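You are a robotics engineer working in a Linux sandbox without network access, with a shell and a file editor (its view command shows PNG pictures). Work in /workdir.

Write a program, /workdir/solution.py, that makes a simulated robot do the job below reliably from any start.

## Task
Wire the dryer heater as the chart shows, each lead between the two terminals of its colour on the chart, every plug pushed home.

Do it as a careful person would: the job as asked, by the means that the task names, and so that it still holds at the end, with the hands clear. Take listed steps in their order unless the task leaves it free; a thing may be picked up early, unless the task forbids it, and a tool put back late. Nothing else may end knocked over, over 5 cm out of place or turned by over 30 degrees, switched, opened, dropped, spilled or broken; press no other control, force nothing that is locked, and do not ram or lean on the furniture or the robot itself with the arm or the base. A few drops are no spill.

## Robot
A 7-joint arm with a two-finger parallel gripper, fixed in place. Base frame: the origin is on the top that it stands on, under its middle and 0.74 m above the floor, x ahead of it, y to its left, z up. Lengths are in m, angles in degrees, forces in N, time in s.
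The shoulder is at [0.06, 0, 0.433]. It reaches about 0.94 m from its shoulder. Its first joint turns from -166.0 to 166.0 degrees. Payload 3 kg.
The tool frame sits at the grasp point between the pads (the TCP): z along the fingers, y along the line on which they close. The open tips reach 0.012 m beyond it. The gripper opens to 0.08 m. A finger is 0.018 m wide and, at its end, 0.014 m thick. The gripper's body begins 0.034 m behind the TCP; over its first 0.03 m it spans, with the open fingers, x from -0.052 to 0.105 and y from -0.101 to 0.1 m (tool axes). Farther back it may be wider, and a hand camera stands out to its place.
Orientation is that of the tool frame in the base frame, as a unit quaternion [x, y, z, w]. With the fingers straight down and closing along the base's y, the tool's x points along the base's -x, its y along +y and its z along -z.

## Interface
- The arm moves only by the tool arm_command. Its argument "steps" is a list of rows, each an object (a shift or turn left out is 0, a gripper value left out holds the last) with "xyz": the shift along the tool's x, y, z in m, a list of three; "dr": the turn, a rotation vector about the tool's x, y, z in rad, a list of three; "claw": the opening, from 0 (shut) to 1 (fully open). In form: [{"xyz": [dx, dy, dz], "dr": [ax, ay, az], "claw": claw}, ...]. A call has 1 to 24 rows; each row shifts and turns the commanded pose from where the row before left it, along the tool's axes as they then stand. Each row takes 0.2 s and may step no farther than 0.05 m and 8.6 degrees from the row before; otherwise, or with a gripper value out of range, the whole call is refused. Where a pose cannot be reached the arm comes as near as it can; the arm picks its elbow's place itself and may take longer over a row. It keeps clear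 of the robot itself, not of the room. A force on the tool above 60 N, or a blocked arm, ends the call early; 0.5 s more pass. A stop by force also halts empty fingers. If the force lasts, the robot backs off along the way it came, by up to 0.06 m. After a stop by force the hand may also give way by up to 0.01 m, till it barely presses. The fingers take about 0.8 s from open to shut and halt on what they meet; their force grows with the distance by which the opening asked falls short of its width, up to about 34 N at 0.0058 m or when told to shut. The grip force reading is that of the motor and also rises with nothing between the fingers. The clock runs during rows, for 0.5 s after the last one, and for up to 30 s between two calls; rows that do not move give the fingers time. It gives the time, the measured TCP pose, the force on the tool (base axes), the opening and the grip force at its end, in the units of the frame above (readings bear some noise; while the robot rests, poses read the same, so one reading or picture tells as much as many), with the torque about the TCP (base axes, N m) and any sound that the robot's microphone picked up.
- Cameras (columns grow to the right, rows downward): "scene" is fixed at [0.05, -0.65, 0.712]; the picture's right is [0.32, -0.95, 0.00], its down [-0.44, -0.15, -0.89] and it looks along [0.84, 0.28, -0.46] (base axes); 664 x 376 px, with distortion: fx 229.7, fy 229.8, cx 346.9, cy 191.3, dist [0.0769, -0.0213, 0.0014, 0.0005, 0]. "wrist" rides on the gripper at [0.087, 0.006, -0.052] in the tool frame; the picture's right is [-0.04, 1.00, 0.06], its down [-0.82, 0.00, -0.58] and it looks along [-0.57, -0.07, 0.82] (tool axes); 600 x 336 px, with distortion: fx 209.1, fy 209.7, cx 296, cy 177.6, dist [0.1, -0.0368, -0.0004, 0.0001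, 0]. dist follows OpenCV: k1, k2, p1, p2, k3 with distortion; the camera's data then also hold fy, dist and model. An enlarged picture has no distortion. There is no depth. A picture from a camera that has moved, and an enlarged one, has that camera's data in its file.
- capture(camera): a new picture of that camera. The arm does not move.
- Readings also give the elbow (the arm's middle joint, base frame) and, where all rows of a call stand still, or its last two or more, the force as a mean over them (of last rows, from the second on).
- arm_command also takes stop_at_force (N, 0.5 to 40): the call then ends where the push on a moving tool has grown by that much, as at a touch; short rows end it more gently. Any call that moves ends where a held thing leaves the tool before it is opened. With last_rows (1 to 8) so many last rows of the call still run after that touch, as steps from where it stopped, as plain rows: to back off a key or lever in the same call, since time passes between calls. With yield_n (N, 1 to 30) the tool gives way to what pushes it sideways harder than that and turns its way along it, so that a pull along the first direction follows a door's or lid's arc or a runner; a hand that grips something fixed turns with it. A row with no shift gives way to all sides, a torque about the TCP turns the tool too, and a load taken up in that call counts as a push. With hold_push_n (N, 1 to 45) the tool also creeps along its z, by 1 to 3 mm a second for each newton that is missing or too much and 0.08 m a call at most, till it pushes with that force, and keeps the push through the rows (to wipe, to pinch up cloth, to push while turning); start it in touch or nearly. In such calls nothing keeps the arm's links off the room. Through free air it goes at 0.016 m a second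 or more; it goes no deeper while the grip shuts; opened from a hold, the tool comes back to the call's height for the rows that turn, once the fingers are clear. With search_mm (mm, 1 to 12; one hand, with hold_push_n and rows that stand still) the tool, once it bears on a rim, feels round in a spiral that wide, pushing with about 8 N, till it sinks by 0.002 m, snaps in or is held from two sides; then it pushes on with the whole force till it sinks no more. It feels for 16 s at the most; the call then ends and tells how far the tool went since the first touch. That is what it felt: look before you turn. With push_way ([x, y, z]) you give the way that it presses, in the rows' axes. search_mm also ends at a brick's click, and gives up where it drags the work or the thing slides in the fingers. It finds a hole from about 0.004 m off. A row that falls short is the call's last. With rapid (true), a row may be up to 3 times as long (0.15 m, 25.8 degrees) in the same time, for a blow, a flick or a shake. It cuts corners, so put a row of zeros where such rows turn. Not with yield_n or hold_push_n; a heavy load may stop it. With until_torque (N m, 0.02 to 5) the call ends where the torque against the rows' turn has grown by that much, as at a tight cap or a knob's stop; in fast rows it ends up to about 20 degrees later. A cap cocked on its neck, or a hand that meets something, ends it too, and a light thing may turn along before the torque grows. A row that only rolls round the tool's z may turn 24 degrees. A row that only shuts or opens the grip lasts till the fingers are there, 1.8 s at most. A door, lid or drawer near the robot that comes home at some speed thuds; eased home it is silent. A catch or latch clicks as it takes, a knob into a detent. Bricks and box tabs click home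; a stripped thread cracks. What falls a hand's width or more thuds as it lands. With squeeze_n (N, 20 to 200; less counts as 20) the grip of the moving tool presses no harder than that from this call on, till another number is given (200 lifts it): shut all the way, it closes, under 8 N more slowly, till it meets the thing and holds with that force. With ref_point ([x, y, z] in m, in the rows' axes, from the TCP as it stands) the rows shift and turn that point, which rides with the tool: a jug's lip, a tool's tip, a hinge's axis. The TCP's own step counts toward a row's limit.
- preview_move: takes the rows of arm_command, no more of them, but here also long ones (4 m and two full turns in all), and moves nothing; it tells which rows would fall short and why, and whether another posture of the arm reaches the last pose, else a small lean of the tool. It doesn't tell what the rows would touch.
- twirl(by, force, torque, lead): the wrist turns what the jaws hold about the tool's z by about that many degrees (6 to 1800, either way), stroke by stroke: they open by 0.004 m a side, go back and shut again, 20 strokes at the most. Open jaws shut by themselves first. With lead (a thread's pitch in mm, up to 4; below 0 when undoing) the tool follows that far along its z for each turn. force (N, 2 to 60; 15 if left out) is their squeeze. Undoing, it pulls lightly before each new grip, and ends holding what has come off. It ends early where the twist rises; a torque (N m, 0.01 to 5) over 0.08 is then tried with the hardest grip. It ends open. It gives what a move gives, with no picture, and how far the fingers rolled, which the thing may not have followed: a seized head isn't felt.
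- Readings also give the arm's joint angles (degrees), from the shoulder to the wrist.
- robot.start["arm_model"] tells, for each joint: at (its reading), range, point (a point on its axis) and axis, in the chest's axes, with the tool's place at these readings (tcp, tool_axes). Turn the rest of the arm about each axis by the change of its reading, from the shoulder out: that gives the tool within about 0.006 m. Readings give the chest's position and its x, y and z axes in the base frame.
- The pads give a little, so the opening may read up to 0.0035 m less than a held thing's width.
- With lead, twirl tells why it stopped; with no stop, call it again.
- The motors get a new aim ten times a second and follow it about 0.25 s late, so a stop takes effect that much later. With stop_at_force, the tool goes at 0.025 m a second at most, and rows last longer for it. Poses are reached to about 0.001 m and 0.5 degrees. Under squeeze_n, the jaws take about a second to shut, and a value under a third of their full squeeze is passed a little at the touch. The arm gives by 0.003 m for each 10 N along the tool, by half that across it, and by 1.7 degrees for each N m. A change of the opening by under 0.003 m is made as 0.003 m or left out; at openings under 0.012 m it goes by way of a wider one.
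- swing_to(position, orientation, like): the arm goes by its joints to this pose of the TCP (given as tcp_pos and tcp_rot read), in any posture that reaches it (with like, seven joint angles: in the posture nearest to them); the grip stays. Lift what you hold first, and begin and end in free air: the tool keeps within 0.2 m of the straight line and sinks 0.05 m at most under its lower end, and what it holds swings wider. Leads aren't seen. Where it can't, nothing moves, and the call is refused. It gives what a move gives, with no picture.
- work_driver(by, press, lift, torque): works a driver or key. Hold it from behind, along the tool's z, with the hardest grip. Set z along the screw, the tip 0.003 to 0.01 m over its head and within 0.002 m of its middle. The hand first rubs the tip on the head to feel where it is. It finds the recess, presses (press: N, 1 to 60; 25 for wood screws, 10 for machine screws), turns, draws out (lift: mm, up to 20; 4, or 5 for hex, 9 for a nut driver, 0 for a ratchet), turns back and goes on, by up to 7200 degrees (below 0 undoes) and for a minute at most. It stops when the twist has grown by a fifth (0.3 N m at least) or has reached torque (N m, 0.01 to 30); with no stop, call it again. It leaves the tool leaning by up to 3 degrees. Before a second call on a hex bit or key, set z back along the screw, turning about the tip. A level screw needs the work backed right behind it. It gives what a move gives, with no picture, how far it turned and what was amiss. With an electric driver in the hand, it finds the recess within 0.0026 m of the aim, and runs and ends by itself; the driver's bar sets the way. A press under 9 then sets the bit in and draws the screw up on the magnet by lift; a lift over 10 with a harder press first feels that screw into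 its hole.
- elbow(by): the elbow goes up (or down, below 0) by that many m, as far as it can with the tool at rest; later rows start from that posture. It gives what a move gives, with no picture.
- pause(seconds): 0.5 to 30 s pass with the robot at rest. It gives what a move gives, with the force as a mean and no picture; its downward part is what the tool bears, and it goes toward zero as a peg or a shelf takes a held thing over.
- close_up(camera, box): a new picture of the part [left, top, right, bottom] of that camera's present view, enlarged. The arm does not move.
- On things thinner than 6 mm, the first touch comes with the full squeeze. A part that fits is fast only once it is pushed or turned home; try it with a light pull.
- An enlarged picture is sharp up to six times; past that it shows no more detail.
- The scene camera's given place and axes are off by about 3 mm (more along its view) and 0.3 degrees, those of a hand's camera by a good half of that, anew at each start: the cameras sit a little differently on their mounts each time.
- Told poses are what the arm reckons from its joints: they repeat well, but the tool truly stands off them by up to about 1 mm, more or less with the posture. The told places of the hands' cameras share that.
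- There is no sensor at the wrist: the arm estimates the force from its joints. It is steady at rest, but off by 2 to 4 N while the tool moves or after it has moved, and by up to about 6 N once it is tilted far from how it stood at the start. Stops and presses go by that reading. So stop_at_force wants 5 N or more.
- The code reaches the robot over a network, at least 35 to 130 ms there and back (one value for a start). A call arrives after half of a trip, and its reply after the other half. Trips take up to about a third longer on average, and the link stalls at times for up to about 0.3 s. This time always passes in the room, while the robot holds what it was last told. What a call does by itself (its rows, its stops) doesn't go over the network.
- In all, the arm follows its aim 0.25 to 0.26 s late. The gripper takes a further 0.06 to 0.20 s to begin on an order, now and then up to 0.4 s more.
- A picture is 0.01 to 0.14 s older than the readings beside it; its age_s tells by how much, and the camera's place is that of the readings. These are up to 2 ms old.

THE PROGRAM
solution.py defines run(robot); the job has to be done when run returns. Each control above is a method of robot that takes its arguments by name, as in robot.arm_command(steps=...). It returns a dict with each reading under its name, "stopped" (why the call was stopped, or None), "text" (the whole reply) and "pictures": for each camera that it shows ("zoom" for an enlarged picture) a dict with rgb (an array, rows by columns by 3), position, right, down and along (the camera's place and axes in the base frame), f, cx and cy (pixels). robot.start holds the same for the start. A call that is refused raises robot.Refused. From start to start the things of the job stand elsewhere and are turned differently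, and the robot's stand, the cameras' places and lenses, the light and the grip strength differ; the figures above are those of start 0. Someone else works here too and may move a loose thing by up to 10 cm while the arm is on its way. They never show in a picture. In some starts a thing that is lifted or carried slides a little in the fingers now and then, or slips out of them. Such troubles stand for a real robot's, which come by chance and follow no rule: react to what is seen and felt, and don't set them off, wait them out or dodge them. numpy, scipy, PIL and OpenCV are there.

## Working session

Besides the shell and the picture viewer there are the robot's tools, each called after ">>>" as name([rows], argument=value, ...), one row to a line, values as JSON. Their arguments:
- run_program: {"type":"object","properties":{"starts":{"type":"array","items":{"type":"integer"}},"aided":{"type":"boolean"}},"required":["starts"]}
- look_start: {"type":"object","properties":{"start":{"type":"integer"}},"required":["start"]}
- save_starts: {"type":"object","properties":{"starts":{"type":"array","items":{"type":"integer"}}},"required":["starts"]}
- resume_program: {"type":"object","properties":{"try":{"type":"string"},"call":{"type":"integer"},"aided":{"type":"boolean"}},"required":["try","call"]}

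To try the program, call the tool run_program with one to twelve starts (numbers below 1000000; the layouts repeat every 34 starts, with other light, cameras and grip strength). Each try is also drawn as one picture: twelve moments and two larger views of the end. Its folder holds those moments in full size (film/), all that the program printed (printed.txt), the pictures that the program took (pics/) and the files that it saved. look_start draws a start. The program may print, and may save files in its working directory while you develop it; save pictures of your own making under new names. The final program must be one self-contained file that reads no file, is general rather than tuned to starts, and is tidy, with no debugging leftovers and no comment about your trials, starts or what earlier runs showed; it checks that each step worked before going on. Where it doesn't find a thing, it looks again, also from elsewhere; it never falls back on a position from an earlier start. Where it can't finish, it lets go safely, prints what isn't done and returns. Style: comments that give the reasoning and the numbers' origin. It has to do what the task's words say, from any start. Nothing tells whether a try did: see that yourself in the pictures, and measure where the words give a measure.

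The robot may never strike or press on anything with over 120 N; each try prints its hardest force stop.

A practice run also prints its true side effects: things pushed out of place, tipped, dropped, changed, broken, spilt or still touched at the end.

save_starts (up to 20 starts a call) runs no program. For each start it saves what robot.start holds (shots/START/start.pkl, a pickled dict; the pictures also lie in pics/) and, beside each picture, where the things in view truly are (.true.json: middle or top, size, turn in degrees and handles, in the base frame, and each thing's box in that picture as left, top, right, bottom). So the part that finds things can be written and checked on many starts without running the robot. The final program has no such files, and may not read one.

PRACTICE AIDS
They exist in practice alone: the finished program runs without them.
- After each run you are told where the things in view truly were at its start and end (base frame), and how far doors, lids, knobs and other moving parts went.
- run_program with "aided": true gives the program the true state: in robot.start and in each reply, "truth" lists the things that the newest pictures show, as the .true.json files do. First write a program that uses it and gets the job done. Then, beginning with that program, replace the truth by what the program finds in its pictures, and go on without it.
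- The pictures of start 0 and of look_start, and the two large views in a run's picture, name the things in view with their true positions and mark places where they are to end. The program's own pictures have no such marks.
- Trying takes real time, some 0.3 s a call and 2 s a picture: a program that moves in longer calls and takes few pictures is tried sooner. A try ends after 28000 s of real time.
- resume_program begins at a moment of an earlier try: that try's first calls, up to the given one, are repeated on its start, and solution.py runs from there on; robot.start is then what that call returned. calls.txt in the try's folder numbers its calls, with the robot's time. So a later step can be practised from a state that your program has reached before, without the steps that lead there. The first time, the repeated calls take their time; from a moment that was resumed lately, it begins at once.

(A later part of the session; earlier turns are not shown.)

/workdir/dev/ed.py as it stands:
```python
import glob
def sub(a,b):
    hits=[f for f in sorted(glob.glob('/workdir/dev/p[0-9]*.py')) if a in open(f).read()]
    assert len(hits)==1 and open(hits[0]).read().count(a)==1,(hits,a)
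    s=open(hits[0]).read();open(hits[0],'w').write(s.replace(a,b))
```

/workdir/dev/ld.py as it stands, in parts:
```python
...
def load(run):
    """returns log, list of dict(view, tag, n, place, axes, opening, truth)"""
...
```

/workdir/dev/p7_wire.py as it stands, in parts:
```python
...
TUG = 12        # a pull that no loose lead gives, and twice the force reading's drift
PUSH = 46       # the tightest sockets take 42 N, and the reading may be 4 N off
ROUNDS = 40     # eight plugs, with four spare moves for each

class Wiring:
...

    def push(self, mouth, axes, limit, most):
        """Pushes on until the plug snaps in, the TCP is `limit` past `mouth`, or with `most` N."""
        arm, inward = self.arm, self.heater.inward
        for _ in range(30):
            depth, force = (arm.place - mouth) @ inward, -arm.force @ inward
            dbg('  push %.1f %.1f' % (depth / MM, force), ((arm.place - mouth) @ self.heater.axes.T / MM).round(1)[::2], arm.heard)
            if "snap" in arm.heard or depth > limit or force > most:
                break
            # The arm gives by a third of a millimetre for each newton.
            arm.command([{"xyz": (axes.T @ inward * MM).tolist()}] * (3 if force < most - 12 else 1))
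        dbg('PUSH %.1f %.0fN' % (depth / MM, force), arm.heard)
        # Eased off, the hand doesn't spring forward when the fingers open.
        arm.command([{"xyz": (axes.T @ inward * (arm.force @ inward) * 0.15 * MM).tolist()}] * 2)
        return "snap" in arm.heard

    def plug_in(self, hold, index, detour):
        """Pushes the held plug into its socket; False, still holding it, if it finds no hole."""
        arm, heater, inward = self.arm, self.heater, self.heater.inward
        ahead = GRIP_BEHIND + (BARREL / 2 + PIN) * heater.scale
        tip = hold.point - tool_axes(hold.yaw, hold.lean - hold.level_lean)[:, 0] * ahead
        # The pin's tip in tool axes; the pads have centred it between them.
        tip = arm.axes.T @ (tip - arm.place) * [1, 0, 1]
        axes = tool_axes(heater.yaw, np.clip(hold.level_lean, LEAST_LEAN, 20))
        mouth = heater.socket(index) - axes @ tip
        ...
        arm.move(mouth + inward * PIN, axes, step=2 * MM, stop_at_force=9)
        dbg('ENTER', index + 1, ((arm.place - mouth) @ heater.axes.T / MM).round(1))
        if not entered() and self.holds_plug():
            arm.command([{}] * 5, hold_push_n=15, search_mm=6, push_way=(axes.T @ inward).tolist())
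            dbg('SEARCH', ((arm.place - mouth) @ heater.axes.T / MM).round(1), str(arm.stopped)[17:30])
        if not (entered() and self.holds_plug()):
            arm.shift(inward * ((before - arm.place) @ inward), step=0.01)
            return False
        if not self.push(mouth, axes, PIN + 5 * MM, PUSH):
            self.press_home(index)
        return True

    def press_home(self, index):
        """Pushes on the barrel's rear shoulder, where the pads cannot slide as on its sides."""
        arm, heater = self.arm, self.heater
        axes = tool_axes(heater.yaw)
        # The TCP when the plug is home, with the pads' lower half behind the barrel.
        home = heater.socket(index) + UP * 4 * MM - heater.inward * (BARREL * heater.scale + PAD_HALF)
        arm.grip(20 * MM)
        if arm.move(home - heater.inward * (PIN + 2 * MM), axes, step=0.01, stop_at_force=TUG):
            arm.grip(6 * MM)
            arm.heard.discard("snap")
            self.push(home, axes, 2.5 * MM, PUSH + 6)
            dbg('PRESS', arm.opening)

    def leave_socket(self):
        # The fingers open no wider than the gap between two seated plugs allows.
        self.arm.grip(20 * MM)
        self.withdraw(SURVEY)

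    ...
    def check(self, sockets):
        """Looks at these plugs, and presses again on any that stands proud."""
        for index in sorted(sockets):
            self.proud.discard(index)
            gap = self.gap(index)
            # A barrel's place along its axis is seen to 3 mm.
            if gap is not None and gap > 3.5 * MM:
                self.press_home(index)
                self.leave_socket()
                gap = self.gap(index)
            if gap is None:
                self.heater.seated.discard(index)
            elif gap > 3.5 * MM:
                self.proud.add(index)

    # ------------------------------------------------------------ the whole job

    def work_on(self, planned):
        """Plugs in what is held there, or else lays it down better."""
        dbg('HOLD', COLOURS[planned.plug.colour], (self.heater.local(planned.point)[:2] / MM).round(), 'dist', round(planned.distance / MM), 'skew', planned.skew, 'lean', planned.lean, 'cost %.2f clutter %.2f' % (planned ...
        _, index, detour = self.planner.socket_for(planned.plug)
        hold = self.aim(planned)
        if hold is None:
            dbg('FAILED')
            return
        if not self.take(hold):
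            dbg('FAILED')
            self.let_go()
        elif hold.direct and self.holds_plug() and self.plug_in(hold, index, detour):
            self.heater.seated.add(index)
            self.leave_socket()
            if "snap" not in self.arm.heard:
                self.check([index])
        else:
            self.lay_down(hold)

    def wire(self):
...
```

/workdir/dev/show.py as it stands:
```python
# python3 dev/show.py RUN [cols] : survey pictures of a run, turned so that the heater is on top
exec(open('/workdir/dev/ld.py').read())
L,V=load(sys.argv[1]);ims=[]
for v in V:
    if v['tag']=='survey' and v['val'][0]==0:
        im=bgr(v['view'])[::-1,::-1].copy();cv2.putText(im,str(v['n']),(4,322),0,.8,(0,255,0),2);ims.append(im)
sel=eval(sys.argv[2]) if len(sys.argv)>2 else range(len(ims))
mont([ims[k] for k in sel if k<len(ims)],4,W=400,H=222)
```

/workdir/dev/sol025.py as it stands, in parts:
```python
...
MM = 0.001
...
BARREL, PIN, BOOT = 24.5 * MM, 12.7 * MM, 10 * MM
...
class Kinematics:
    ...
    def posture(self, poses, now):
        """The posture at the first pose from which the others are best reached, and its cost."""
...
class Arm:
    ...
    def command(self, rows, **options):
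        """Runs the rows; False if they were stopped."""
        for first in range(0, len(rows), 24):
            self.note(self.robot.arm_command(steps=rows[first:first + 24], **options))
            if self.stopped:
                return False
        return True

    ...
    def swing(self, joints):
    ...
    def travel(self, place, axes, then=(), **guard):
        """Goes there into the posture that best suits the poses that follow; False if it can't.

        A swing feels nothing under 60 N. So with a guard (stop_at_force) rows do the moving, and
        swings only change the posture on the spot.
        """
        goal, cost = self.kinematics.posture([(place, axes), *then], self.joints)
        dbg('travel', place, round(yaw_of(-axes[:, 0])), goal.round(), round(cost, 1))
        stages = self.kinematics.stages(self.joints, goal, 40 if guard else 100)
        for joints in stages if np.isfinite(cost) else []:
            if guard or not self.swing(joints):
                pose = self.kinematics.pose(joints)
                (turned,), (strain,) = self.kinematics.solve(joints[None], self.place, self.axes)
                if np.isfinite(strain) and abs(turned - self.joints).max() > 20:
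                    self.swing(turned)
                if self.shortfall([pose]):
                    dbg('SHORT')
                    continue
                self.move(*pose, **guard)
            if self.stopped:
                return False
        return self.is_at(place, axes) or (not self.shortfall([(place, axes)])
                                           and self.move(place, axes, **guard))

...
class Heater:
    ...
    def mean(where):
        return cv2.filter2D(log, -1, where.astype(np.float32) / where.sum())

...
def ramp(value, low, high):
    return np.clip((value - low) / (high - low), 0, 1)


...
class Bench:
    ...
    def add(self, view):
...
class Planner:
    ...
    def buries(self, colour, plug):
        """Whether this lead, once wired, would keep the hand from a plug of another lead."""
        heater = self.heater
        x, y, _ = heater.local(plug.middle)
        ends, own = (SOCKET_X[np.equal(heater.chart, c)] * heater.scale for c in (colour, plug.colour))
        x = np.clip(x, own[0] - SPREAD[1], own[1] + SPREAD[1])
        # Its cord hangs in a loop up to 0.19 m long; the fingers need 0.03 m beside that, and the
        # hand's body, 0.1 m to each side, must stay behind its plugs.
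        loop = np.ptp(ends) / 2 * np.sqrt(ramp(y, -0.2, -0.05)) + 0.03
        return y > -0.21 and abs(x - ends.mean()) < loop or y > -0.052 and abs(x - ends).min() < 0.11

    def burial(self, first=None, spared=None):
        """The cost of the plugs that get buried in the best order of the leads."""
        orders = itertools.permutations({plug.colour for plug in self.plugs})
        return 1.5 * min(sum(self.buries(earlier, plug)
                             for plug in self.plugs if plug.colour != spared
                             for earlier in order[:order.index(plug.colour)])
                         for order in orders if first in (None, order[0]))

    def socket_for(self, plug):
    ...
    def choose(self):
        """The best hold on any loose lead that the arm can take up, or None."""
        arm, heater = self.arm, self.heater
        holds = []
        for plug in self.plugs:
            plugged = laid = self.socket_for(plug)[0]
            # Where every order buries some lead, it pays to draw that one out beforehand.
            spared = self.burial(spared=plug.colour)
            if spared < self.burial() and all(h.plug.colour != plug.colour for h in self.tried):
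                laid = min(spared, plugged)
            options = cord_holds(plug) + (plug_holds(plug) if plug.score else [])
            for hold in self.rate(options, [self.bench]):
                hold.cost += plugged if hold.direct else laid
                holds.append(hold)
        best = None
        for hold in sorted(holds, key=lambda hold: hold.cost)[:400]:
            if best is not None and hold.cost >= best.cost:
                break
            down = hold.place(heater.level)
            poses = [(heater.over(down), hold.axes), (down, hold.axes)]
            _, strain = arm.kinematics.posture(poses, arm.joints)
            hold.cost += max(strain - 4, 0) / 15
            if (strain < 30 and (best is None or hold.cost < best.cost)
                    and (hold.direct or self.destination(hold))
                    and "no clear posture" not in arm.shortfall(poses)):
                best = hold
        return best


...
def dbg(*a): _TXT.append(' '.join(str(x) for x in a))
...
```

```bash
cd /workdir/dev; python3 - <<'EOF'
from ed import sub
sub('''            if guard or not self.swing(joints):
''','''            unrolls = abs(self.joints[4]) > max(abs(joints[4]) + 15, 75)
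            if guard and not unrolls or not self.swing(joints):
''')
sub('''        swings only change the posture on the spot.
''','''        swings only change the posture on the spot, or unroll the forearm, which rows cannot.
''')
sub('''            _, strain = arm.kinematics.posture(poses, arm.joints)
            hold.cost += max(strain - 4, 0) / 15
''','''            joints, strain = arm.kinematics.posture(poses, arm.joints)
            hold.cost += max(strain - 4, 0) / 15 + 0.5 * ramp(abs(joints[4]), 80, 120)
''')
# burial
sub('''        """Whether this lead, once wired, would keep the hand from a plug of another lead."""''',
    '''        """What it costs if this lead, once wired, keeps the hand from a plug of another lead."""''')
sub('''        return y > -0.21 and abs(x - ends.mean()) < loop or y > -0.052 and abs(x - ends).min() < 0.11
''','''        covered = y > -0.21 and abs(x - ends.mean()) < loop
        hemmed_in = y > -0.052 and abs(x - ends).min() < 0.11
        # Within 0.06 m of the heater, not even the plug's cord comes out from under the loop.
        return 2.0 if covered and y > -0.06 else 1.1 * (covered or hemmed_in)
''')
sub('''        return 1.5 * min(sum(self.buries(earlier, plug)
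                             for plug in self.plugs if plug.colour != spared
                             for earlier in order[:order.index(plug.colour)])
                         for order in orders if first in (None, order[0]))
''','''        return min(sum(self.buries(earlier, plug) for plug in self.plugs if plug.colour != spared
                       for earlier in order[:order.index(plug.colour)])
                   for order in orders if first in (None, order[0]))
''')
sub('''            # Where every order buries some lead, it pays to draw that one out beforehand.''',
    '''            # Where every order buries some lead wholly, it pays to draw that one out beforehand.''')
sub("if spared < self.burial() and all(h.plug.colour != plug.colour for h in self.tried):",
    "if spared + 3 < self.burial() and all(h.plug.colour != plug.colour for h in self.tried):")
# push with twist
s=open('p7_wire.py').read()
a=s.index('    def push(self');b=s.index('    def plug_in(')
s=s[:a]+'''    def push(self, mouth, axes, limit, twists=()):
        """Pushes till the plug snaps home (True), the TCP is `limit` past `mouth`, or with PUSH."""
        arm, inward = self.arm, self.heater.inward
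        way = axes.T @ inward
        for _ in range(30):
            depth, force = (arm.place - mouth) @ inward, -arm.force @ inward
            dbg('  push %.1f %.1f' % (depth / MM, force), ((arm.place - mouth) @ self.heater.axes.T / MM).round(1)[::2], arm.heard)
            if "snap" in arm.heard or depth > limit or force > PUSH:
                break
            # The arm and the pads give, so each millimetre adds about 2 N.
            rows = [{"xyz": (way * MM).tolist()}]
            arm.command(rows * 3 if force < 33 else
                        rows + [{"dr": (way * np.radians(twist)).tolist()} for twist in twists])
        dbg('PUSH %.1f %.0fN' % (depth / MM, force), arm.heard)
        # Eased off, the hand doesn't spring forward when the fingers open.
        arm.command([{"xyz": (way * (arm.force @ inward) * 0.15 * MM).tolist()}] * 2)
        return "snap" in arm.heard

'''+s[b:]
open('p7_wire.py','w').write(s)
sub('''        if not self.push(mouth, axes, PIN + 5 * MM, PUSH):
            self.press_home(index)
        return True
''','''        heater.seated.add(index)
        # Twisted to and fro, a tight plug goes in with a third less force.
        if not self.push(mouth, axes, PIN + 6 * MM, twists=(3, 3, -3, -3, -3, -3, 3, 3)):
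            self.proud.add(index)
            self.press_home(index)
        return True
''')
sub('''            self.push(home, axes, 2.5 * MM, PUSH + 6)
''','''            if self.push(home, axes, 2.5 * MM):
                self.proud.discard(index)
''')
sub('''PUSH = 46       # the tightest sockets take 42 N, and the reading may be 4 N off
''','''PUSH = 53       # the hardest push that stays under the arm's own stop at 60 N
''')
sub('''            self.proud.discard(index)
            gap = self.gap(index)
            # A barrel's place along its axis is seen to 3 mm.
            if gap is not None and gap > 3.5 * MM:
                self.press_home(index)
                self.leave_socket()
                gap = self.gap(index)
            if gap is None:
                self.heater.seated.discard(index)
            elif gap > 3.5 * MM:
                self.proud.add(index)
''','''            gap = self.gap(index)
            # A tight plug sticks 3.5 mm short of home. A dark barrel may be seen as far off its
            # place, so a plug that was heard to snap is given the benefit of the doubt.
            allowed = (1.5 if index in self.proud else 4.5) * MM
            self.proud.discard(index)
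            if gap is None:
                self.heater.seated.discard(index)
            elif gap > allowed:
                self.proud.add(index)
                self.press_home(index)
                self.leave_socket()
''')
sub('''            self.heater.seated.add(index)
            self.leave_socket()
            if "snap" not in self.arm.heard:
                self.check([index])
''','''            self.leave_socket()
            self.check(self.proud & {index})
''')
EOF
cd ..; python3 dev/t_plan.py 024_start14 "[0]" 024_start2 "[0,2]" 025_start3 "[0]" 025_start4 "[0]" 025_start8 "[0]" 025_start10 "[0]" 025_start11 "[0]" 025_start12 "[0]" 025_start13 "[0]" 025_start15 "[0]" 025_start16 "[0]" 025_start18 "[0]"; dev/mk
```

```text
024_start14 50 black d 0.037 skew 0 cost 1.19 cl 0.00 socket 5.21 1 [-0.19] t 2.8 2.6
024_start2 50 black d 0 skew 0 cost 2.05 cl 0.00 socket 2.04 5 [] t 1.6 4.0
024_start2 134 red d 0.137 skew 0 cost 2.57 cl 0.00 socket 0.88 2 [] t 1.4 2.1
025_start3 49 red d 0 skew 0 cost 2.22 cl 0.00 socket 8.18 3 [] t 1.8 3.4
025_start4 50 red d 0 skew 20 cost 3.44 cl 0.00 socket 3.17 2 [] t 4.0 2.7
025_start8 49 red d 0 skew 0 cost 2.22 cl 0.00 socket 5.96 3 [] t 1.4 2.3
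025_start10 49 red d 0 skew 0 cost 2.22 cl 0.00 socket 5.26 2 [] t 4.3 3.4
025_start11 48 black d 0 skew 0 cost 2.84 cl 0.00 socket 2.23 5 [0.11] t 6.6 2.5
025_start12 52 black d 0.037 skew 0 cost 1.19 cl 0.00 socket 4.10 5 [] t 1.6 2.6
025_start13 48 red d 0.037 skew 0 cost 1.19 cl 0.00 socket 5.91 2 [-0.19] t 1.5 2.8
025_start15 51 red d 0 skew 0 cost 2.16 cl 0.00 socket 2.00 2 [] t 1.3 2.5
025_start16 47 yellow d 0.037 skew 0 cost 1.19 cl 0.00 socket 6.30 4 [] t 1.5 2.4
025_start18 48 red d 0 skew -10 cost 4.47 cl 0.00 socket 4.30 3 [] t 1.3 2.6
```

>>> run_program(starts=[20,22,23,25,26,27,29,30,31,32,12])

```text
start 20: the program ran to its end; ended at 720 s after 484 calls; force stops 0; side effects: none; picture: runs/029_start20/film.png
truly, at the start (base frame, m): yellow lead middle [0.35, 0.07, -0.005]; yellow plug middle [0.315, 0.166, -0.002], turned 4.0 degrees; yellow plug middle [0.371, 0.17, -0.002], turned 4.0 degrees; black lead middle [0.464, 0.118, -0.005]; black plug middle [0.445, 0.218, -0.002], turned -5.0 degrees; black plug middle [0.501, 0.213, -0.002], turned -5.0 degrees; red lead middle [0.63, 0.07, -0.005]; red plug middle [0.583, 0.16, -0.002], turned 12.0 degrees; red plug middle [0.637, 0.171, -0.002], turned 12.0 degrees; blue lead middle [0.683, 0.165, -0.005]; blue plug middle [0.652, 0.262, -0.002], turned 2.0 degrees; blue plug middle [0.708, 0.264, -0.002], turned 2.0 degrees; wiring chart middle [0.506, 0.544, 0.134], turned 2.0 degrees
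truly, at the end (base frame, m): yellow lead middle [0.567, 0.189, 0.023]; yellow plug middle [0.615, 0.278, 0.035], turned 11.0 degrees; yellow plug middle [0.485, 0.254, 0.035], turned 12.0 degrees; black lead middle [0.467, 0.16, 0.015]; black plug middle [0.369, 0.23, 0.035], turned 12.0 degrees; black plug middle [0.533, 0.263, 0.035], turned 11.0 degrees; red lead middle [0.444, 0.149, 0.017]; red plug middle [0.402, 0.238, 0.035], turned 11.0 degrees; red plug middle [0.451, 0.247, 0.035], turned 11.0 degrees; blue lead middle [0.625, 0.184, 0.016]; blue plug middle [0.567, 0.27, 0.035], turned 11.0 degrees; blue plug middle [0.649, 0.286, 0.035], turned 11.0 degrees; wiring chart middle [0.506, 0.544, 0.134], turned 2.0 degrees
All eight plugs are home.
rounds 10
real 683 cpu 50

start 22: the program ran to its end; ended at 929 s after 607 calls; force stops 0; side effects: none; picture: runs/029_start22/film.png
truly, at the start (base frame, m): yellow lead middle [0.356, 0.223, -0.005]; yellow plug middle [0.257, 0.244, -0.002], turned 62.0 degrees; yellow plug middle [0.283, 0.294, -0.002], turned 62.0 degrees; black lead middle [0.335, 0.324, -0.003]; black plug middle [0.238, 0.357, -0.002], turned 57.0 degrees; black plug middle [0.27, 0.402, -0.001], turned 53.0 degrees; red lead middle [0.345, 0.382, -0.005]; red plug middle [0.284, 0.464, -0.002], turned 21.0 degrees; red plug middle [0.336, 0.482, -0.002], turned 21.0 degrees; blue lead middle [0.443, 0.517, -0.005]; blue plug middle [0.352, 0.563, -0.002], turned 47.0 degrees; blue plug middle [0.39, 0.604, -0.002], turned 47.0 degrees; wiring chart middle [0.132, 0.699, 0.122], turned 54.0 degrees
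truly, at the end (base frame, m): yellow lead middle [0.346, 0.467, 0.02]; yellow plug middle [0.319, 0.561, 0.035], turned 54.0 degrees; yellow plug middle [0.243, 0.454, 0.035], turned 55.0 degrees; black lead middle [0.296, 0.374, 0.02]; black plug middle [0.176, 0.358, 0.035], turned 55.0 degrees; black plug middle [0.271, 0.493, 0.035], turned 55.0 degrees; red lead middle [0.287, 0.351, 0.015]; red plug middle [0.196, 0.386, 0.035], turned 55.0 degrees; red plug middle [0.224, 0.426, 0.035], turned 55.0 degrees; blue lead middle [0.392, 0.5, 0.016]; blue plug middle [0.291, 0.521, 0.035], turned 55.0 degrees; blue plug middle [0.338, 0.588, 0.035], turned 55.0 degrees; wiring chart middle [0.132, 0.699, 0.122], turned 54.0 degrees
All eight plugs are home.
rounds 13
real 857 cpu 46

start 23: the program ran to its end; ended at 853 s after 565 calls; force stops 0; side effects: none; picture: runs/029_start23/film.png
truly, at the start (base frame, m): yellow lead middle [0.232, -0.254, 0.001]; yellow plug middle [0.28, -0.165, 0.004], turned -44.0 degrees; yellow plug middle [0.32, -0.204, 0.004], turned -44.0 degrees; black lead middle [0.272, -0.44, 0.001]; black plug middle [0.306, -0.336, 0.004], turned -28.0 degrees; black plug middle [0.354, -0.387, 0.004], turned -40.0 degrees; red lead middle [0.367, -0.476, 0.001]; red plug middle [0.427, -0.394, 0.004], turned -49.0 degrees; red plug middle [0.461, -0.438, 0.004], turned -53.0 degrees; blue lead middle [0.437, -0.57, 0.001]; blue plug middle [0.502, -0.491, 0.004], turned -56.0 degrees; blue plug middle [0.534, -0.537, 0.004], turned -56.0 degrees; wiring chart middle [0.659, -0.088, 0.139], turned -50.0 degrees
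truly, at the end (base frame, m): yellow lead middle [0.386, -0.403, 0.029]; yellow plug middle [0.487, -0.409, 0.042], turned -54.0 degrees; yellow plug middle [0.408, -0.301, 0.041], turned -53.0 degrees; black lead middle [0.317, -0.326, 0.021]; black plug middle [0.336, -0.206, 0.041], turned -53.0 degrees; black plug middle [0.438, -0.34, 0.041], turned -54.0 degrees; red lead middle [0.295, -0.31, 0.023]; red plug middle [0.357, -0.233, 0.041], turned -53.0 degrees; red plug middle [0.387, -0.273, 0.041], turned -53.0 degrees; blue lead middle [0.407, -0.459, 0.022]; blue plug middle [0.458, -0.368, 0.041], turned -53.0 degrees; blue plug middle [0.509, -0.436, 0.041], turned -53.0 degrees
All eight plugs are home.
rounds 12
real 792 cpu 48

start 25: the program ran to its end; ended at 710 s after 456 calls; force stops 0; side effects: none; picture: runs/029_start25/film.png
truly, at the start (base frame, m): yellow lead middle [0.28, 0.198, -0.007]; yellow plug middle [0.188, 0.242, -0.003], turned 48.0 degrees; yellow plug middle [0.225, 0.284, -0.003], turned 48.0 degrees; black lead middle [0.404, 0.274, -0.007]; black plug middle [0.309, 0.313, -0.003], turned 52.0 degrees; black plug middle [0.343, 0.357, -0.003], turned 52.0 degrees; red lead middle [0.452, 0.415, -0.007]; blue lead middle [0.63, 0.453, -0.007]; blue plug middle [0.532, 0.484, -0.003], turned 57.0 degrees; blue plug middle [0.563, 0.531, -0.003], turned 57.0 degrees; wiring chart middle [0.248, 0.747, 0.126], turned 27.0 degrees
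truly, at the end (base frame, m): yellow lead middle [0.405, 0.418, 0.024]; yellow plug middle [0.41, 0.523, 0.035], turned 38.0 degrees; yellow plug middle [0.302, 0.438, 0.035], turned 39.0 degrees; black lead middle [0.328, 0.347, 0.014]; black plug middle [0.206, 0.362, 0.035], turned 39.0 degrees; black plug middle [0.342, 0.469, 0.035], turned 38.0 degrees; red lead middle [0.313, 0.333, 0.016]; red plug middle [0.274, 0.416, 0.035], turned 38.0 degrees; red plug middle [0.234, 0.384, 0.035], turned 39.0 degrees; blue lead middle [0.463, 0.443, 0.015]; blue plug middle [0.37, 0.491, 0.035], turned 38.0 degrees; blue plug middle [0.438, 0.545, 0.035], turned 39.0 degrees; wiring chart middle [0.248, 0.747, 0.126], turned 27.0 degrees
All eight plugs are home.
rounds 9
real 694 cpu 38

start 26: the program ran to its end; ended at 800 s after 557 calls; force stops 0; side effects: none; picture: runs/029_start26/film.png
truly, at the start (base frame, m): yellow lead middle [0.054, -0.392, -0.007]; yellow plug middle [0.066, -0.29, -0.003], turned -22.0 degrees; yellow plug middle [0.117, -0.311, -0.003], turned -22.0 degrees; black lead middle [0.188, -0.387, -0.007]; black plug middle [0.248, -0.303, -0.003], turned -52.0 degrees; black plug middle [0.283, -0.347, -0.003], turned -52.0 degrees; red lead middle [0.252, -0.452, -0.007]; red plug middle [0.344, -0.405, -0.003], turned -79.0 degrees; red plug middle [0.355, -0.46, -0.003], turned -79.0 degrees; blue lead middle [0.466, -0.602, -0.007]; blue plug middle [0.487, -0.501, -0.003], turned -27.0 degrees; blue plug middle [0.537, -0.527, -0.003], turned -27.0 degrees; wiring chart middle [0.469, -0.093, 0.125], turned -68.0 degrees
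truly, at the end (base frame, m): yellow lead middle [0.273, -0.433, 0.019]; yellow plug middle [0.295, -0.319, 0.036], turned -48.0 degrees; yellow plug middle [0.389, -0.423, 0.036], turned -49.0 degrees; black lead middle [0.205, -0.348, 0.013]; black plug middle [0.212, -0.225, 0.036], turned -48.0 degrees; black plug middle [0.33, -0.357, 0.036], turned -49.0 degrees; red lead middle [0.172, -0.304, 0.023]; red plug middle [0.271, -0.291, 0.036], turned 131.0 degrees; red plug middle [0.236, -0.252, 0.036], turned 98.0 degrees; blue lead middle [0.311, -0.48, 0.015]; blue plug middle [0.354, -0.384, 0.036], turned -48.0 degrees; blue plug middle [0.412, -0.451, 0.036], turned -48.0 degrees; wiring chart middle [0.469, -0.093, 0.125], turned -68.0 degrees
All eight plugs are home.
rounds 11
real 762 cpu 44

start 27: the program ran to its end; ended at 660 s after 456 calls; force stops 0; side effects: none; picture: runs/029_start27/film.png
truly, at the start (base frame, m): yellow lead middle [0.255, -0.113, 0.0]; yellow plug middle [0.314, -0.029, 0.003], turned -51.0 degrees; yellow plug middle [0.349, -0.073, 0.003], turned -51.0 degrees; black lead middle [0.404, -0.177, 0.0]; black plug middle [0.414, -0.075, 0.003], turned -21.0 degrees; black plug middle [0.466, -0.095, 0.003], turned -21.0 degrees; red lead middle [0.558, -0.258, 0.0]; red plug middle [0.566, -0.155, 0.003], turned -21.0 degrees; red plug middle [0.619, -0.175, 0.003], turned -21.0 degrees; blue lead middle [0.647, -0.275, 0.0]; blue plug middle [0.665, -0.174, 0.003], turned -26.0 degrees; blue plug middle [0.715, -0.199, 0.003], turned -26.0 degrees; wiring chart middle [0.578, 0.186, 0.14], turned -17.0 degrees
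truly, at the end (base frame, m): yellow lead middle [0.546, -0.134, 0.03]; yellow plug middle [0.63, -0.074, 0.042], turned -15.0 degrees; yellow plug middle [0.496, -0.04, 0.042], turned -14.0 degrees; black lead middle [0.44, -0.117, 0.021]; black plug middle [0.377, -0.011, 0.042], turned -14.0 degrees; black plug middle [0.546, -0.053, 0.042], turned -15.0 degrees; red lead middle [0.415, -0.119, 0.024]; red plug middle [0.412, -0.018, 0.042], turned -14.0 degrees; red plug middle [0.462, -0.031, 0.042], turned -14.0 degrees; blue lead middle [0.598, -0.165, 0.021]; blue plug middle [0.58, -0.062, 0.042], turned -14.0 degrees; blue plug middle [0.665, -0.084, 0.042], turned -14.0 degrees; wiring chart middle [0.578, 0.186, 0.14], turned -17.0 degrees
All eight plugs are home.
rounds 9
real 659 cpu 42

start 29: the program ran to its end; ended at 838 s after 530 calls; force stops 0; side effects: none; picture: runs/029_start29/film.png
truly, at the start (base frame, m): yellow lead middle [0.263, 0.256, -0.004]; yellow plug middle [0.176, 0.309, -0.001], turned 43.0 degrees; yellow plug middle [0.216, 0.347, -0.001], turned 43.0 degrees; black lead middle [0.381, 0.317, -0.004]; black plug middle [0.299, 0.378, -0.001], turned 37.0 degrees; black plug middle [0.344, 0.412, -0.001], turned 37.0 degrees; red lead middle [0.44, 0.443, -0.004]; red plug middle [0.35, 0.492, -0.001], turned 46.0 degrees; red plug middle [0.389, 0.532, -0.001], turned 46.0 degrees; blue lead middle [0.525, 0.446, -0.004]; blue plug middle [0.479, 0.537, -0.001], turned 11.0 degrees; blue plug middle [0.534, 0.548, -0.001], turned 11.0 degrees
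truly, at the end (base frame, m): yellow lead middle [0.386, 0.436, 0.021]; yellow plug middle [0.272, 0.446, 0.038], turned 48.0 degrees; yellow plug middle [0.362, 0.549, 0.037], turned 49.0 degrees; black lead middle [0.314, 0.361, 0.018]; black plug middle [0.193, 0.355, 0.037], turned 49.0 degrees; black plug middle [0.305, 0.484, 0.037], turned 48.0 degrees; red lead middle [0.304, 0.337, 0.019]; red plug middle [0.215, 0.382, 0.037], turned 49.0 degrees; red plug middle [0.25, 0.419, 0.037], turned 49.0 degrees; blue lead middle [0.428, 0.479, 0.017]; blue plug middle [0.328, 0.511, 0.037], turned 49.0 degrees; blue plug middle [0.385, 0.575, 0.037], turned 49.0 degrees; wiring chart middle [0.113, 0.689, 0.135], turned 32.0 degrees
All eight plugs are home.
rounds 12
real 755 cpu 51

start 30: the program ran to its end; ended at 696 s after 457 calls; force stops 0; side effects: none; picture: runs/029_start30/film.png
truly, at the start (base frame, m): yellow lead middle [0.133, -0.305, -0.001]; yellow plug middle [0.207, -0.235, 0.002], turned -62.0 degrees; yellow plug middle [0.233, -0.285, 0.002], turned -62.0 degrees; black lead middle [0.094, -0.501, -0.001]; black plug middle [0.167, -0.43, 0.002], turned -61.0 degrees; black plug middle [0.194, -0.479, 0.002], turned -61.0 degrees; red lead middle [0.094, -0.608, -0.001]; red plug middle [0.162, -0.532, 0.002], turned -58.0 degrees; red plug middle [0.192, -0.579, 0.002], turned -58.0 degrees; blue lead middle [0.245, -0.728, -0.001]; blue plug middle [0.306, -0.646, 0.002], turned -52.0 degrees; blue plug middle [0.34, -0.69, 0.002], turned -52.0 degrees
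truly, at the end (base frame, m): yellow lead middle [0.209, -0.521, 0.028]; yellow plug middle [0.302, -0.566, 0.039], turned -77.0 degrees; yellow plug middle [0.271, -0.437, 0.039], turned -76.0 degrees; black lead middle [0.177, -0.423, 0.019]; black plug middle [0.244, -0.322, 0.039], turned -76.0 degrees; black plug middle [0.282, -0.485, 0.039], turned -77.0 degrees; red lead middle [0.168, -0.397, 0.024]; red plug middle [0.263, -0.404, 0.039], turned -77.0 degrees; red plug middle [0.251, -0.356, 0.039], turned -76.0 degrees; blue lead middle [0.208, -0.581, 0.02]; blue plug middle [0.29, -0.518, 0.039], turned -77.0 degrees; blue plug middle [0.31, -0.6, 0.039], turned -77.0 degrees; wiring chart middle [0.563, -0.411, 0.127], turned -87.0 degrees
All eight plugs are home.
rounds 9
real 640 cpu 38

start 31: the program ran to its end; ended at 1114 s after 766 calls; force stops 0; side effects: none; picture: runs/029_start31/film.png
truly, at the start (base frame, m): yellow lead middle [0.075, 0.254, -0.004]; yellow plug middle [0.028, 0.344, -0.001], turned 11.0 degrees; yellow plug middle [0.083, 0.355, -0.001], turned 11.0 degrees; black lead middle [0.392, 0.357, -0.003]; black plug middle [0.29, 0.364, -0.001], turned 70.0 degrees; black plug middle [0.31, 0.415, 0.0], turned 71.0 degrees; red lead middle [0.416, 0.396, -0.003]; red plug middle [0.379, 0.485, -0.001], turned 1.0 degrees; red plug middle [0.436, 0.501, -0.001], turned 3.0 degrees; blue lead middle [0.521, 0.515, -0.004]; blue plug middle [0.458, 0.595, -0.001], turned 22.0 degrees; blue plug middle [0.51, 0.616, -0.001], turned 22.0 degrees; wiring chart middle [0.214, 0.753, 0.117], turned 31.0 degrees
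truly, at the end (base frame, m): yellow lead middle [0.39, 0.441, 0.019]; yellow plug middle [0.392, 0.541, 0.036], turned 38.0 degrees; yellow plug middle [0.289, 0.459, 0.036], turned 39.0 degrees; black lead middle [0.306, 0.382, 0.022]; black plug middle [0.197, 0.386, 0.036], turned -141.0 degrees; black plug middle [0.327, 0.489, 0.036], turned -142.0 degrees; red lead middle [0.302, 0.347, 0.022]; red plug middle [0.223, 0.407, 0.036], turned 39.0 degrees; red plug middle [0.262, 0.438, 0.036], turned 39.0 degrees; blue lead middle [0.444, 0.461, 0.017]; blue plug middle [0.353, 0.51, 0.036], turned 38.0 degrees; blue plug middle [0.419, 0.562, 0.036], turned 38.0 degrees; wiring chart middle [0.214, 0.753, 0.117], turned 31.0 degrees
All eight plugs are home.
rounds 15
real 1063 cpu 69

start 32: the program ran to its end; ended at 1128 s after 745 calls; force stops 0; side effects: none; picture: runs/029_start32/film.png
truly, at the start (base frame, m): yellow lead middle [0.402, 0.526, -0.006]; yellow plug middle [0.503, 0.533, -0.002], turned -102.0 degrees; yellow plug middle [0.491, 0.478, -0.002], turned -102.0 degrees; black lead middle [0.356, 0.536, -0.004]; black plug middle [0.409, 0.448, -0.002], turned -162.0 degrees; black plug middle [0.36, 0.436, -0.002], turned -161.0 degrees; red lead middle [0.262, 0.366, -0.006]; red plug middle [0.364, 0.356, -0.002], turned -112.0 degrees; red plug middle [0.343, 0.304, -0.002], turned -112.0 degrees; blue lead middle [0.165, 0.245, -0.006]; blue plug middle [0.266, 0.26, -0.002], turned -97.0 degrees; blue plug middle [0.259, 0.205, -0.002], turned -97.0 degrees; wiring chart middle [0.743, 0.257, 0.126], turned -122.0 degrees
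truly, at the end (base frame, m): yellow lead middle [0.339, 0.377, 0.034]; yellow plug middle [0.362, 0.265, 0.035], turned -129.0 degrees; yellow plug middle [0.445, 0.369, 0.034], turned 51.0 degrees; black lead middle [0.395, 0.443, 0.016]; black plug middle [0.413, 0.331, 0.034], turned 50.0 degrees; black plug middle [0.517, 0.461, 0.034], turned 51.0 degrees; red lead middle [0.501, 0.453, 0.028]; red plug middle [0.466, 0.396, 0.035], turned -129.0 degrees; red plug middle [0.496, 0.435, 0.035], turned -129.0 degrees; blue lead middle [0.293, 0.33, 0.015]; blue plug middle [0.393, 0.304, 0.034], turned -128.0 degrees; blue plug middle [0.341, 0.239, 0.034], turned -128.0 degrees
All eight plugs are home.
rounds 15
real 1054 cpu 60

start 12: the program ran to its end; ended at 880 s after 596 calls; force stops 0; side effects: none; picture: runs/029_start12/film.png
truly, at the start (base frame, m): yellow lead middle [0.289, 0.189, -0.005]; yellow plug middle [0.23, 0.272, -0.002], turned 20.0 degrees; yellow plug middle [0.282, 0.291, -0.002], turned 20.0 degrees; black lead middle [0.3, 0.381, -0.005]; black plug middle [0.199, 0.372, -0.002], turned 80.0 degrees; black plug middle [0.208, 0.427, -0.002], turned 79.0 degrees; red lead middle [0.334, 0.464, -0.005]; red plug middle [0.253, 0.525, -0.002], turned 37.0 degrees; red plug middle [0.298, 0.558, -0.002], turned 36.0 degrees; blue lead middle [0.469, 0.574, -0.005]; blue plug middle [0.367, 0.57, -0.002], turned 76.0 degrees; blue plug middle [0.38, 0.624, -0.002], turned 76.0 degrees; wiring chart middle [-0.009, 0.693, 0.132], turned 62.0 degrees
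truly, at the end (base frame, m): yellow lead middle [0.304, 0.49, 0.025]; yellow plug middle [0.274, 0.587, 0.035], turned 56.0 degrees; yellow plug middle [0.201, 0.476, 0.035], turned 58.0 degrees; black lead middle [0.255, 0.399, 0.015]; black plug middle [0.136, 0.377, 0.035], turned 57.0 degrees; black plug middle [0.228, 0.517, 0.035], turned 56.0 degrees; red lead middle [0.248, 0.374, 0.016]; red plug middle [0.155, 0.405, 0.035], turned 57.0 degrees; red plug middle [0.182, 0.447, 0.035], turned 57.0 degrees; blue lead middle [0.345, 0.524, 0.016]; blue plug middle [0.247, 0.546, 0.035], turned 57.0 degrees; blue plug middle [0.293, 0.616, 0.036], turned 56.0 degrees; wiring chart middle [-0.009, 0.693, 0.132], turned 62.0 degrees
All eight plugs are home.
rounds 14
real 815 cpu 53
```

```bash
cd /workdir; ls runs/029_start20; dev/tx runs/029_* | cut -c1-230 | sed -E 's/ ENTER ([1-8]) \[[^]]*\] SEARCH \[[^]]*\] it sank and PUSH/ E\1 srch/; s/ CORD [-0-9. ]*/ C /'
```

```text
calls.txt
dbg.txt
film
film.png
log.pkl
pics
printed.txt
solution.py
== 029_start12
 @49 red [83 -85] d37 c1.19 C T-0.8 -4.4 G2.1 LAY [106 -196] 0 S | bla5/23 bla1/31 red2/23 red3/22 yel4/20
 @304 yellow [-144 -115] d37 s180 l-35 c-1.22 cl0.07 C B 180 -35 0.0 T-0.9 -4.5 G0.6 FAILED S |
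 @333 yellow [-174 -99] s150 l-12 c-0.88 z4.9 y59 p0.8 0.83 FAILED S |
 @348 yellow [-65 -178] d137 s-40 c-0.36 cl0.40 C B -40 0 0.0 T-1 -10.6 G2.1 LAY [-52 -151] 120 S | yel7/23 blu6/26
 @478 blue [192 -68] s30 l10 c-2.28 z5.6 y-40 p-0.1 0.78 FAILED S |
 @489 blue [146 -123] d77 c-1.60 C T-0.8 -2.4 G2.2 LAY [103 -189] -74 S |
 @520 blue [170 -174] c-2.91 z5.5 y-86 p-0.3 0.80 T-0.9 -6.5 G9.9 E8 srch 13.3 30N snap |
 CHECK snap . . . . . . . . S END None 14 |
== 029_start20
 S S |
 @55 black [-71 -40] s10 l10 c2.39 z5.3 y-16 p-0.4 0.82 B 10 10 0.0 T-1.2 -6.5 G9.8 ENTER 1 [-0.1 10.4 -0.2] PUSH 11.9 9N snap S S | bla5/7 red2/15 red3/11 blu6/10 blu8/13
 @297 yellow [-155 -111] d37 c2.19 C T-1.2 -2.8 G2.4 LAY [32 -190] -9 S |
 @333 yellow [41 -140] c1.74 cl0.04 z5 y-26 p0.3 0.86 T-1.1 -6.1 G9.8 VIA 68 E4 srch 13.3 1N snap S |
 @373 yellow [-43 -176] d87 c-1.50 C T-1 -2.6 G2.4 LAY [-115 -161] 85 S | yel7/9
 CHECK snap . . . . . . . . S END None 10 |
== 029_start22
 @47 red [5 -42] s20 l10 c3.50 z5.2 y-34 p-0.1 0.59 B 30 10 0.0 T-0.9 -6.1 G9.6 E2 srch 11.0 32N snap S |
 @95 red [50 -62] s20 l10 c-2.70 z3.8 y-46 p-0.1 0.69 B 30 10 0.0 T-0.8 -4.7 G9.9 E3 srch 12.0 31N snap S | blu6/26 blu8/26
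 @220 yellow [-111 -243] d107 c2.72 C T-0.7 -2.3 G2.8 LAY [48 -259] 0 S | yel4/28v
 @300 yellow [-21 -219] d57 s180 c-1.65 C B 180 0 0.0 T2.9 -0.7 T2.7 -0.9 G0.0 FAILED S |
 @328 yellow [-7 -203] d77 s180 c-1.55 C B 180 0 0.0 T-0.6 -2.2 G2.5 LAY [-110 -170] -79 S |
 @364 yellow [-180 -182] c-2.89 z6 y96 p-0.8 0.79 T-0.9 -7.0 G9.9 E7 srch 13.5 36N snap S |
 @415 black [-102 -179] d117 c3.76 C T-0.9 -2.5 G2.5 LAY [-102 -237] 60 S |
 @454 black [-50 -178] d97 c1.85 C T-0.9 -2.5 G2.8 LAY [23 -262] 12 S | bla1/23 bla5/28
 CHECK snap . . . . . . . . S END None 13 |
== 029_start23
 @47 yellow [-147 -68] d47 c1.24 C T-0.8 -2.4 G2.4 LAY [-118 -206] 0 S | bla1/17 bla5/19 red2/20
 @218 red [41 -91] d57 s20 c-1.55 C B 20 0 0.0 T-0.8 -4.4 G1.8 LAY [17 -171] -80 S |
 @250 red [60 -148] c-2.92 z5.9 y-81 p0.4 0.75 T-1.1 -6.9 G9.9 E3 srch 13.2 30N snap S | blu6/20 blu8/19
 @376 yellow [-115 -179] d37 c1.68 C T-0.9 -2.5 G1.8 LAY [37 -187] -3 S |
 @413 yellow [37 -142] c1.44 z4.9 y-17 p-0.5 0.88 T-1 -5.9 G9.9 VIA 64 E4 srch 13.9 2N snap S |
 @453 yellow [-50 -187] d87 c-1.50 C T-0.9 -2.5 G2.4 LAY [-116 -147] 100 S | yel7/16
 CHECK snap . . . . . . . . S END None 12 |
== 029_start25 bla5/21 bla1/17
 @130 red [52 -69] d47 l12 c2.36 C B 0 12 0.0 T-1.1 -4.7 G2.3 LAY [44 -202] -3 S | red3/23 red2/21 blu6/18 blu8/20 yel4/20
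 @374 yellow [-196 -89] s30 c-2.19 z6.5 y58 p0.9 0.89 B 30 -4 0.0 T-0.6 -7.0 G10.1 E7 srch 10.7 34N snap |
 CHECK snap . . . . . . . . S END None 9 |
== 029_start26 bla1/17 bla5/21
 @147 red [40 -83] d57 l12 c2.32 C B 0 12 0.0 T-1.5 -3.1 G3.0 LAY [40 -218] -6 S | red3/18 red2/19 blu6/21
 @321 blue [218 -40] s30 l10 c-2.32 z5.6 y-38 p0.3 0.77 B 30 10 0.0 T-1.6 -7.2 G10.9 E8 srch 10.9 17N snap S |
 @362 yellow [-136 -173] d37 c1.79 C T-1.4 -3.0 G2.7 LAY [39 -185] 6 S | yel7/19
 @436 yellow [-5 -169] d57 c-1.63 C T-1.6 -5.2 G2.4 LAY [81 -185] 106 S | yel4/17
 CHECK snap . . . . . . . . S END None 11 |
== 029_start27
 @47 yellow [-166 -84] l-12 c1.14 z6.1 y-37 p-0.4 0.88 B 0 -12 0.0 T-0.4 -6.5 G10.3 LAY [0 -150] 0 S | bla5/20 bla1/20 red2/24 red3/18
 @252 blue [170 -102] c0.56 z3.5 y-12 p-0.2 0.79 T-0.6 -4.0 G10.3 E6 srch 15.6 25N snap S | blu8/19 yel4/22v yel7/19
 CHECK snap g1:-3.3 0.79 . . . . . . . S END None 9 |
== 029_start29
 @47 red [60 -77] d37 c2.29 C T-0.4 -6.0 G1.6 LAY [45 -198] 9 S |
 @79 yellow [-139 -75] d37 c1.19 C T-0.2 -3.8 G2.3 LAY [-135 -198] 3 S | bla1/11 bla5/13 red2/10 red3/7 blu6/13 blu8/8
 @349 yellow [-131 -185] d37 c1.85 C T-0.1 -3.7 G1.8 LAY [40 -190] 6 S | yel7/9
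 @419 yellow [-35 -176] d47 c-1.66 C T-0.3 -5.9 G1.8 LAY [40 -186] 111 S |
 @455 yellow [-12 -176] c-2.90 z5.8 y87 p1.5 0.79 T-0.5 -6.2 G10.4 E4 srch 12.8 -0N snap |
 CHECK snap . . . . . . . . S END None 12 |
== 029_start30
 @48 yellow [-162 -78] d67 c1.34 C T-0.3 -3.9 G1.8 LAY [-113 -230] 6 S | bla1/14 bla5/20 red3/19 red2/18 blu6/21 blu8/18 yel4/21 yel7/20
 CHECK snap . . . . . . . . S END None 9 |
== 029_start31
 @47 red [95 -99] d37 c3.24 C T-1.3 -4.9 G2.5 LAY [86 -195] 0 S |
 @82 yellow [-278 -30] d67 s-20 l-35 c2.20 C B -20 -35 0.0 T-1.3 -2.9 G1.5 LAY [-108 -230] 9 S | yel4/21 yel7/30
 @229 black [-9 -103] d47 c2.28 C T-1.3 -2.9 G2.2 LAY [-45 -207] 3 S S | bla1/27v
 @321 black [-205 -136] d57 c-1.68 C T-1 -6.6 G2.5 LAY [-185 -176] 67 S |
 @364 black [-246 -153] s-20 l10 c-2.04 z5.9 y77 p0.8 0.85 B -20 10 0.0 T-1.1 -7.0 G10.2 SHORT HELD BACK None LAY [-238 -91] 73 S | bla5/22
 @482 red [-87 -115] d137 c3.59 C T-1.3 -10.9 G2.5 LAY [-44 -245] 69 S |
 @526 red [51 -150] s30 c0.71 z4.4 y-32 p0.1 0.49 B 30 0 0.33 T-1.4 -5.7 G10.2 VIA 26 E3 srch 12.3 22N snap S | red2/20
 @618 blue [165 -93] d87 c2.98 C T-1.6 -3.2 G3.1 LAY [106 -254] -6 S | blu6/21v blu8/24
 CHECK snap g1:-2.3 0.59 . . . . . . . S END None 15 |
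== 029_start32 red3/16 red2/10 blu6/20 blu8/15
 @224 black [-118 -157] d87 c4.23 C T-1 -4.6 G2.6 LAY [-191 -236] 24 S |
 @275 black [-234 -170] c3.70 cl0.13 z5.8 y39 p0.1 0.91 T-0.8 -6.6 G10.2 E5 srch 12.7 -1N snap S S |
 @321 black [-51 -264] d35 s180 c-0.22 GUESS C B 180 0 0.0 T8.7 -8.9 G2.9 LAY [136 -184] 70 HELD BACK stopped in row 5: the force on the tool changed by S S |
 @404 black [-24 -263] d35 s180 c-0.18 GUESS C B 180 0 0.0 T9.5 -8.1 G2.9 LAY [-135 -186] -87 S |
 @450 black [-64 -195] d97 c-1.45 C T-1 -4.6 G2.9 LAY [16 -180] 90 S | bla1/32 yel7/15
 @565 yellow [-79 -122] d77 s-20 c-1.44 C B -20 0 0.0 T1.6 -10.0 G3.2 LAY [14 -181] 100 HELD BACK stopped in row 3: the force on the tool changed by S |
 @598 yellow [-59 -131] d67 c-1.62 C T-0.8 -8.4 G3.5 LAY [-0 -196] 92 HELD BACK stopped in row 2: the force on the tool changed by S |
 @631 yellow [-1 -159] d117 c-1.36 C T-0.9 -8.5 G2.6 LAY [116 -181] 112 S | yel4/14
 CHECK snap . . . . . . . . S END None 15 |
```

```bash
cd /workdir; python3 dev/show.py 029_start32 "[0,2,4,5,6,8,10,12,13,14,16,17]"; grep -E "^ +#" runs/029_start32/dbg.txt | python3 -c "
import sys,re,math
for l in sys.stdin:
    m=re.findall(r'\[(.*?)\]',l)
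    if len(m)>2:
        f=math.hypot(*eval(m[1]));z=eval(m[0])[2]
        if f>12 and z>0.05: print(l.split()[0],round(f),z,end=' | ')
"
```

```text
(no output)
```

View /tmp/m.png

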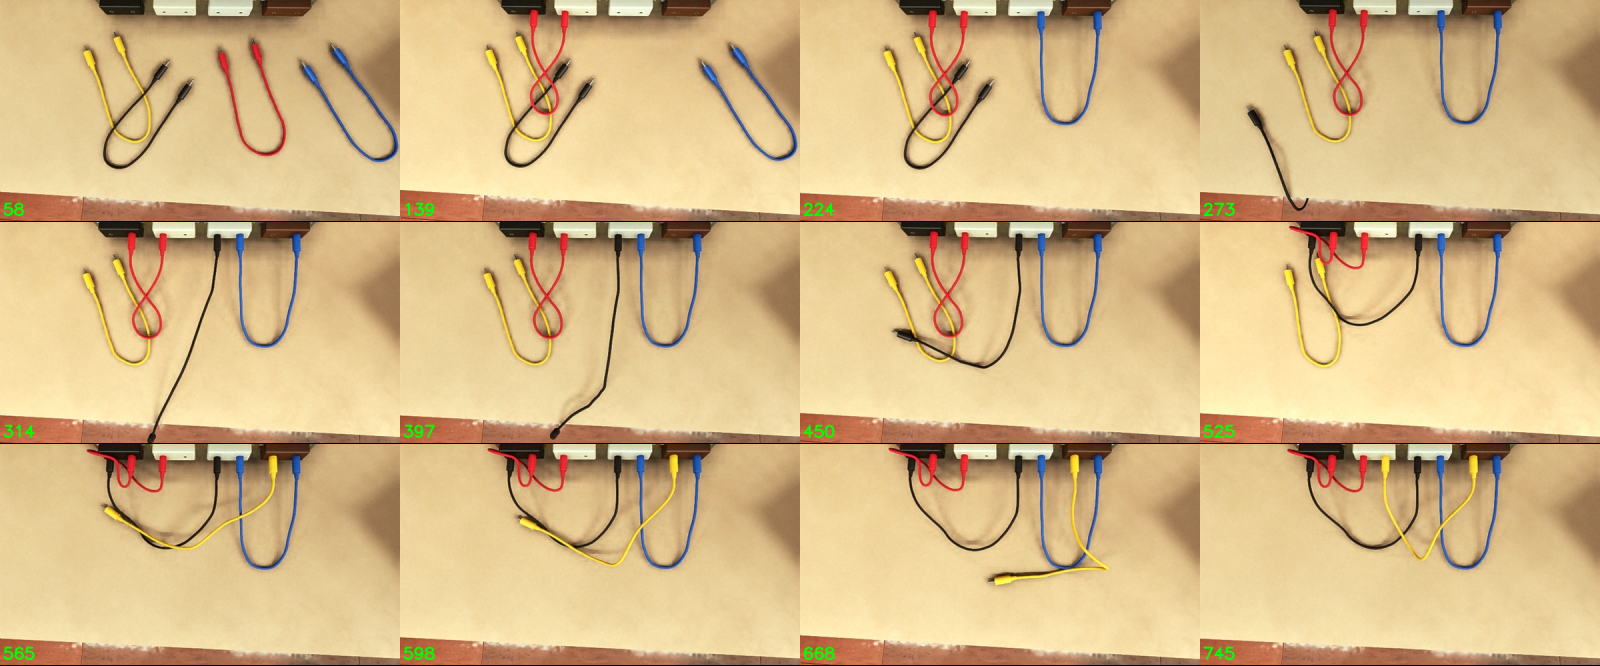

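```bash
cd /workdir; cat > dev/t_turn.py <<'EOF'
# net hand rotation while something is held
import pickle,numpy as np,sys
from scipy.spatial.transform import Rotation as R
for r in sys.argv[1:]:
    L=pickle.load(open(r+'/log.pkl','rb'));tot=0;last=None;out=[];mx=0;F=0
    for e in L:
        o=e.get('reply',{})
        if 'tcp_rot' not in o: continue
        y=R.from_quat(o['tcp_rot']).as_matrix()[:,1];y=np.degrees(np.arctan2(y[1],y[0]))
        if 0.001<o['grip_width']<0.0115 and o['finger_force']>5:
            if last is None: n0=e['n'];tot=mx=0;j0=o['joint angles']
            else: tot+=(y-last+180)%360-180
            if abs(tot)>=abs(mx): mx=tot;j1=o['joint angles']
            last=y
        elif last is not None:
            last=None
            if abs(mx)>150: out.append(f"{n0}:{mx:.0f} j5,7 {j0[4]:.0f},{j0[6]:.0f}>{j1[4]:.0f},{j1[6]:.0f}")
    if out: print(r[5:],' | '.join(out))
EOF
python3 dev/t_turn.py runs/02[0459]_*
```

```text
020_start24 110:-325 j5,7 -54,-177>49,70 | 553:-280 j5,7 -11,-153>68,69
020_start28 173:-322 j5,7 -57,-171>54,59 | 372:191 j5,7 56,87>-9,-62 | 492:-273 j5,7 -2,-163>67,69
020_start40 695:152 j5,7 -4,-44>-61,-150
029_start32 242:-297 j5,7 -54,-192>-1,79 | 339:-221 j5,7 -59,-188>-29,16
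```

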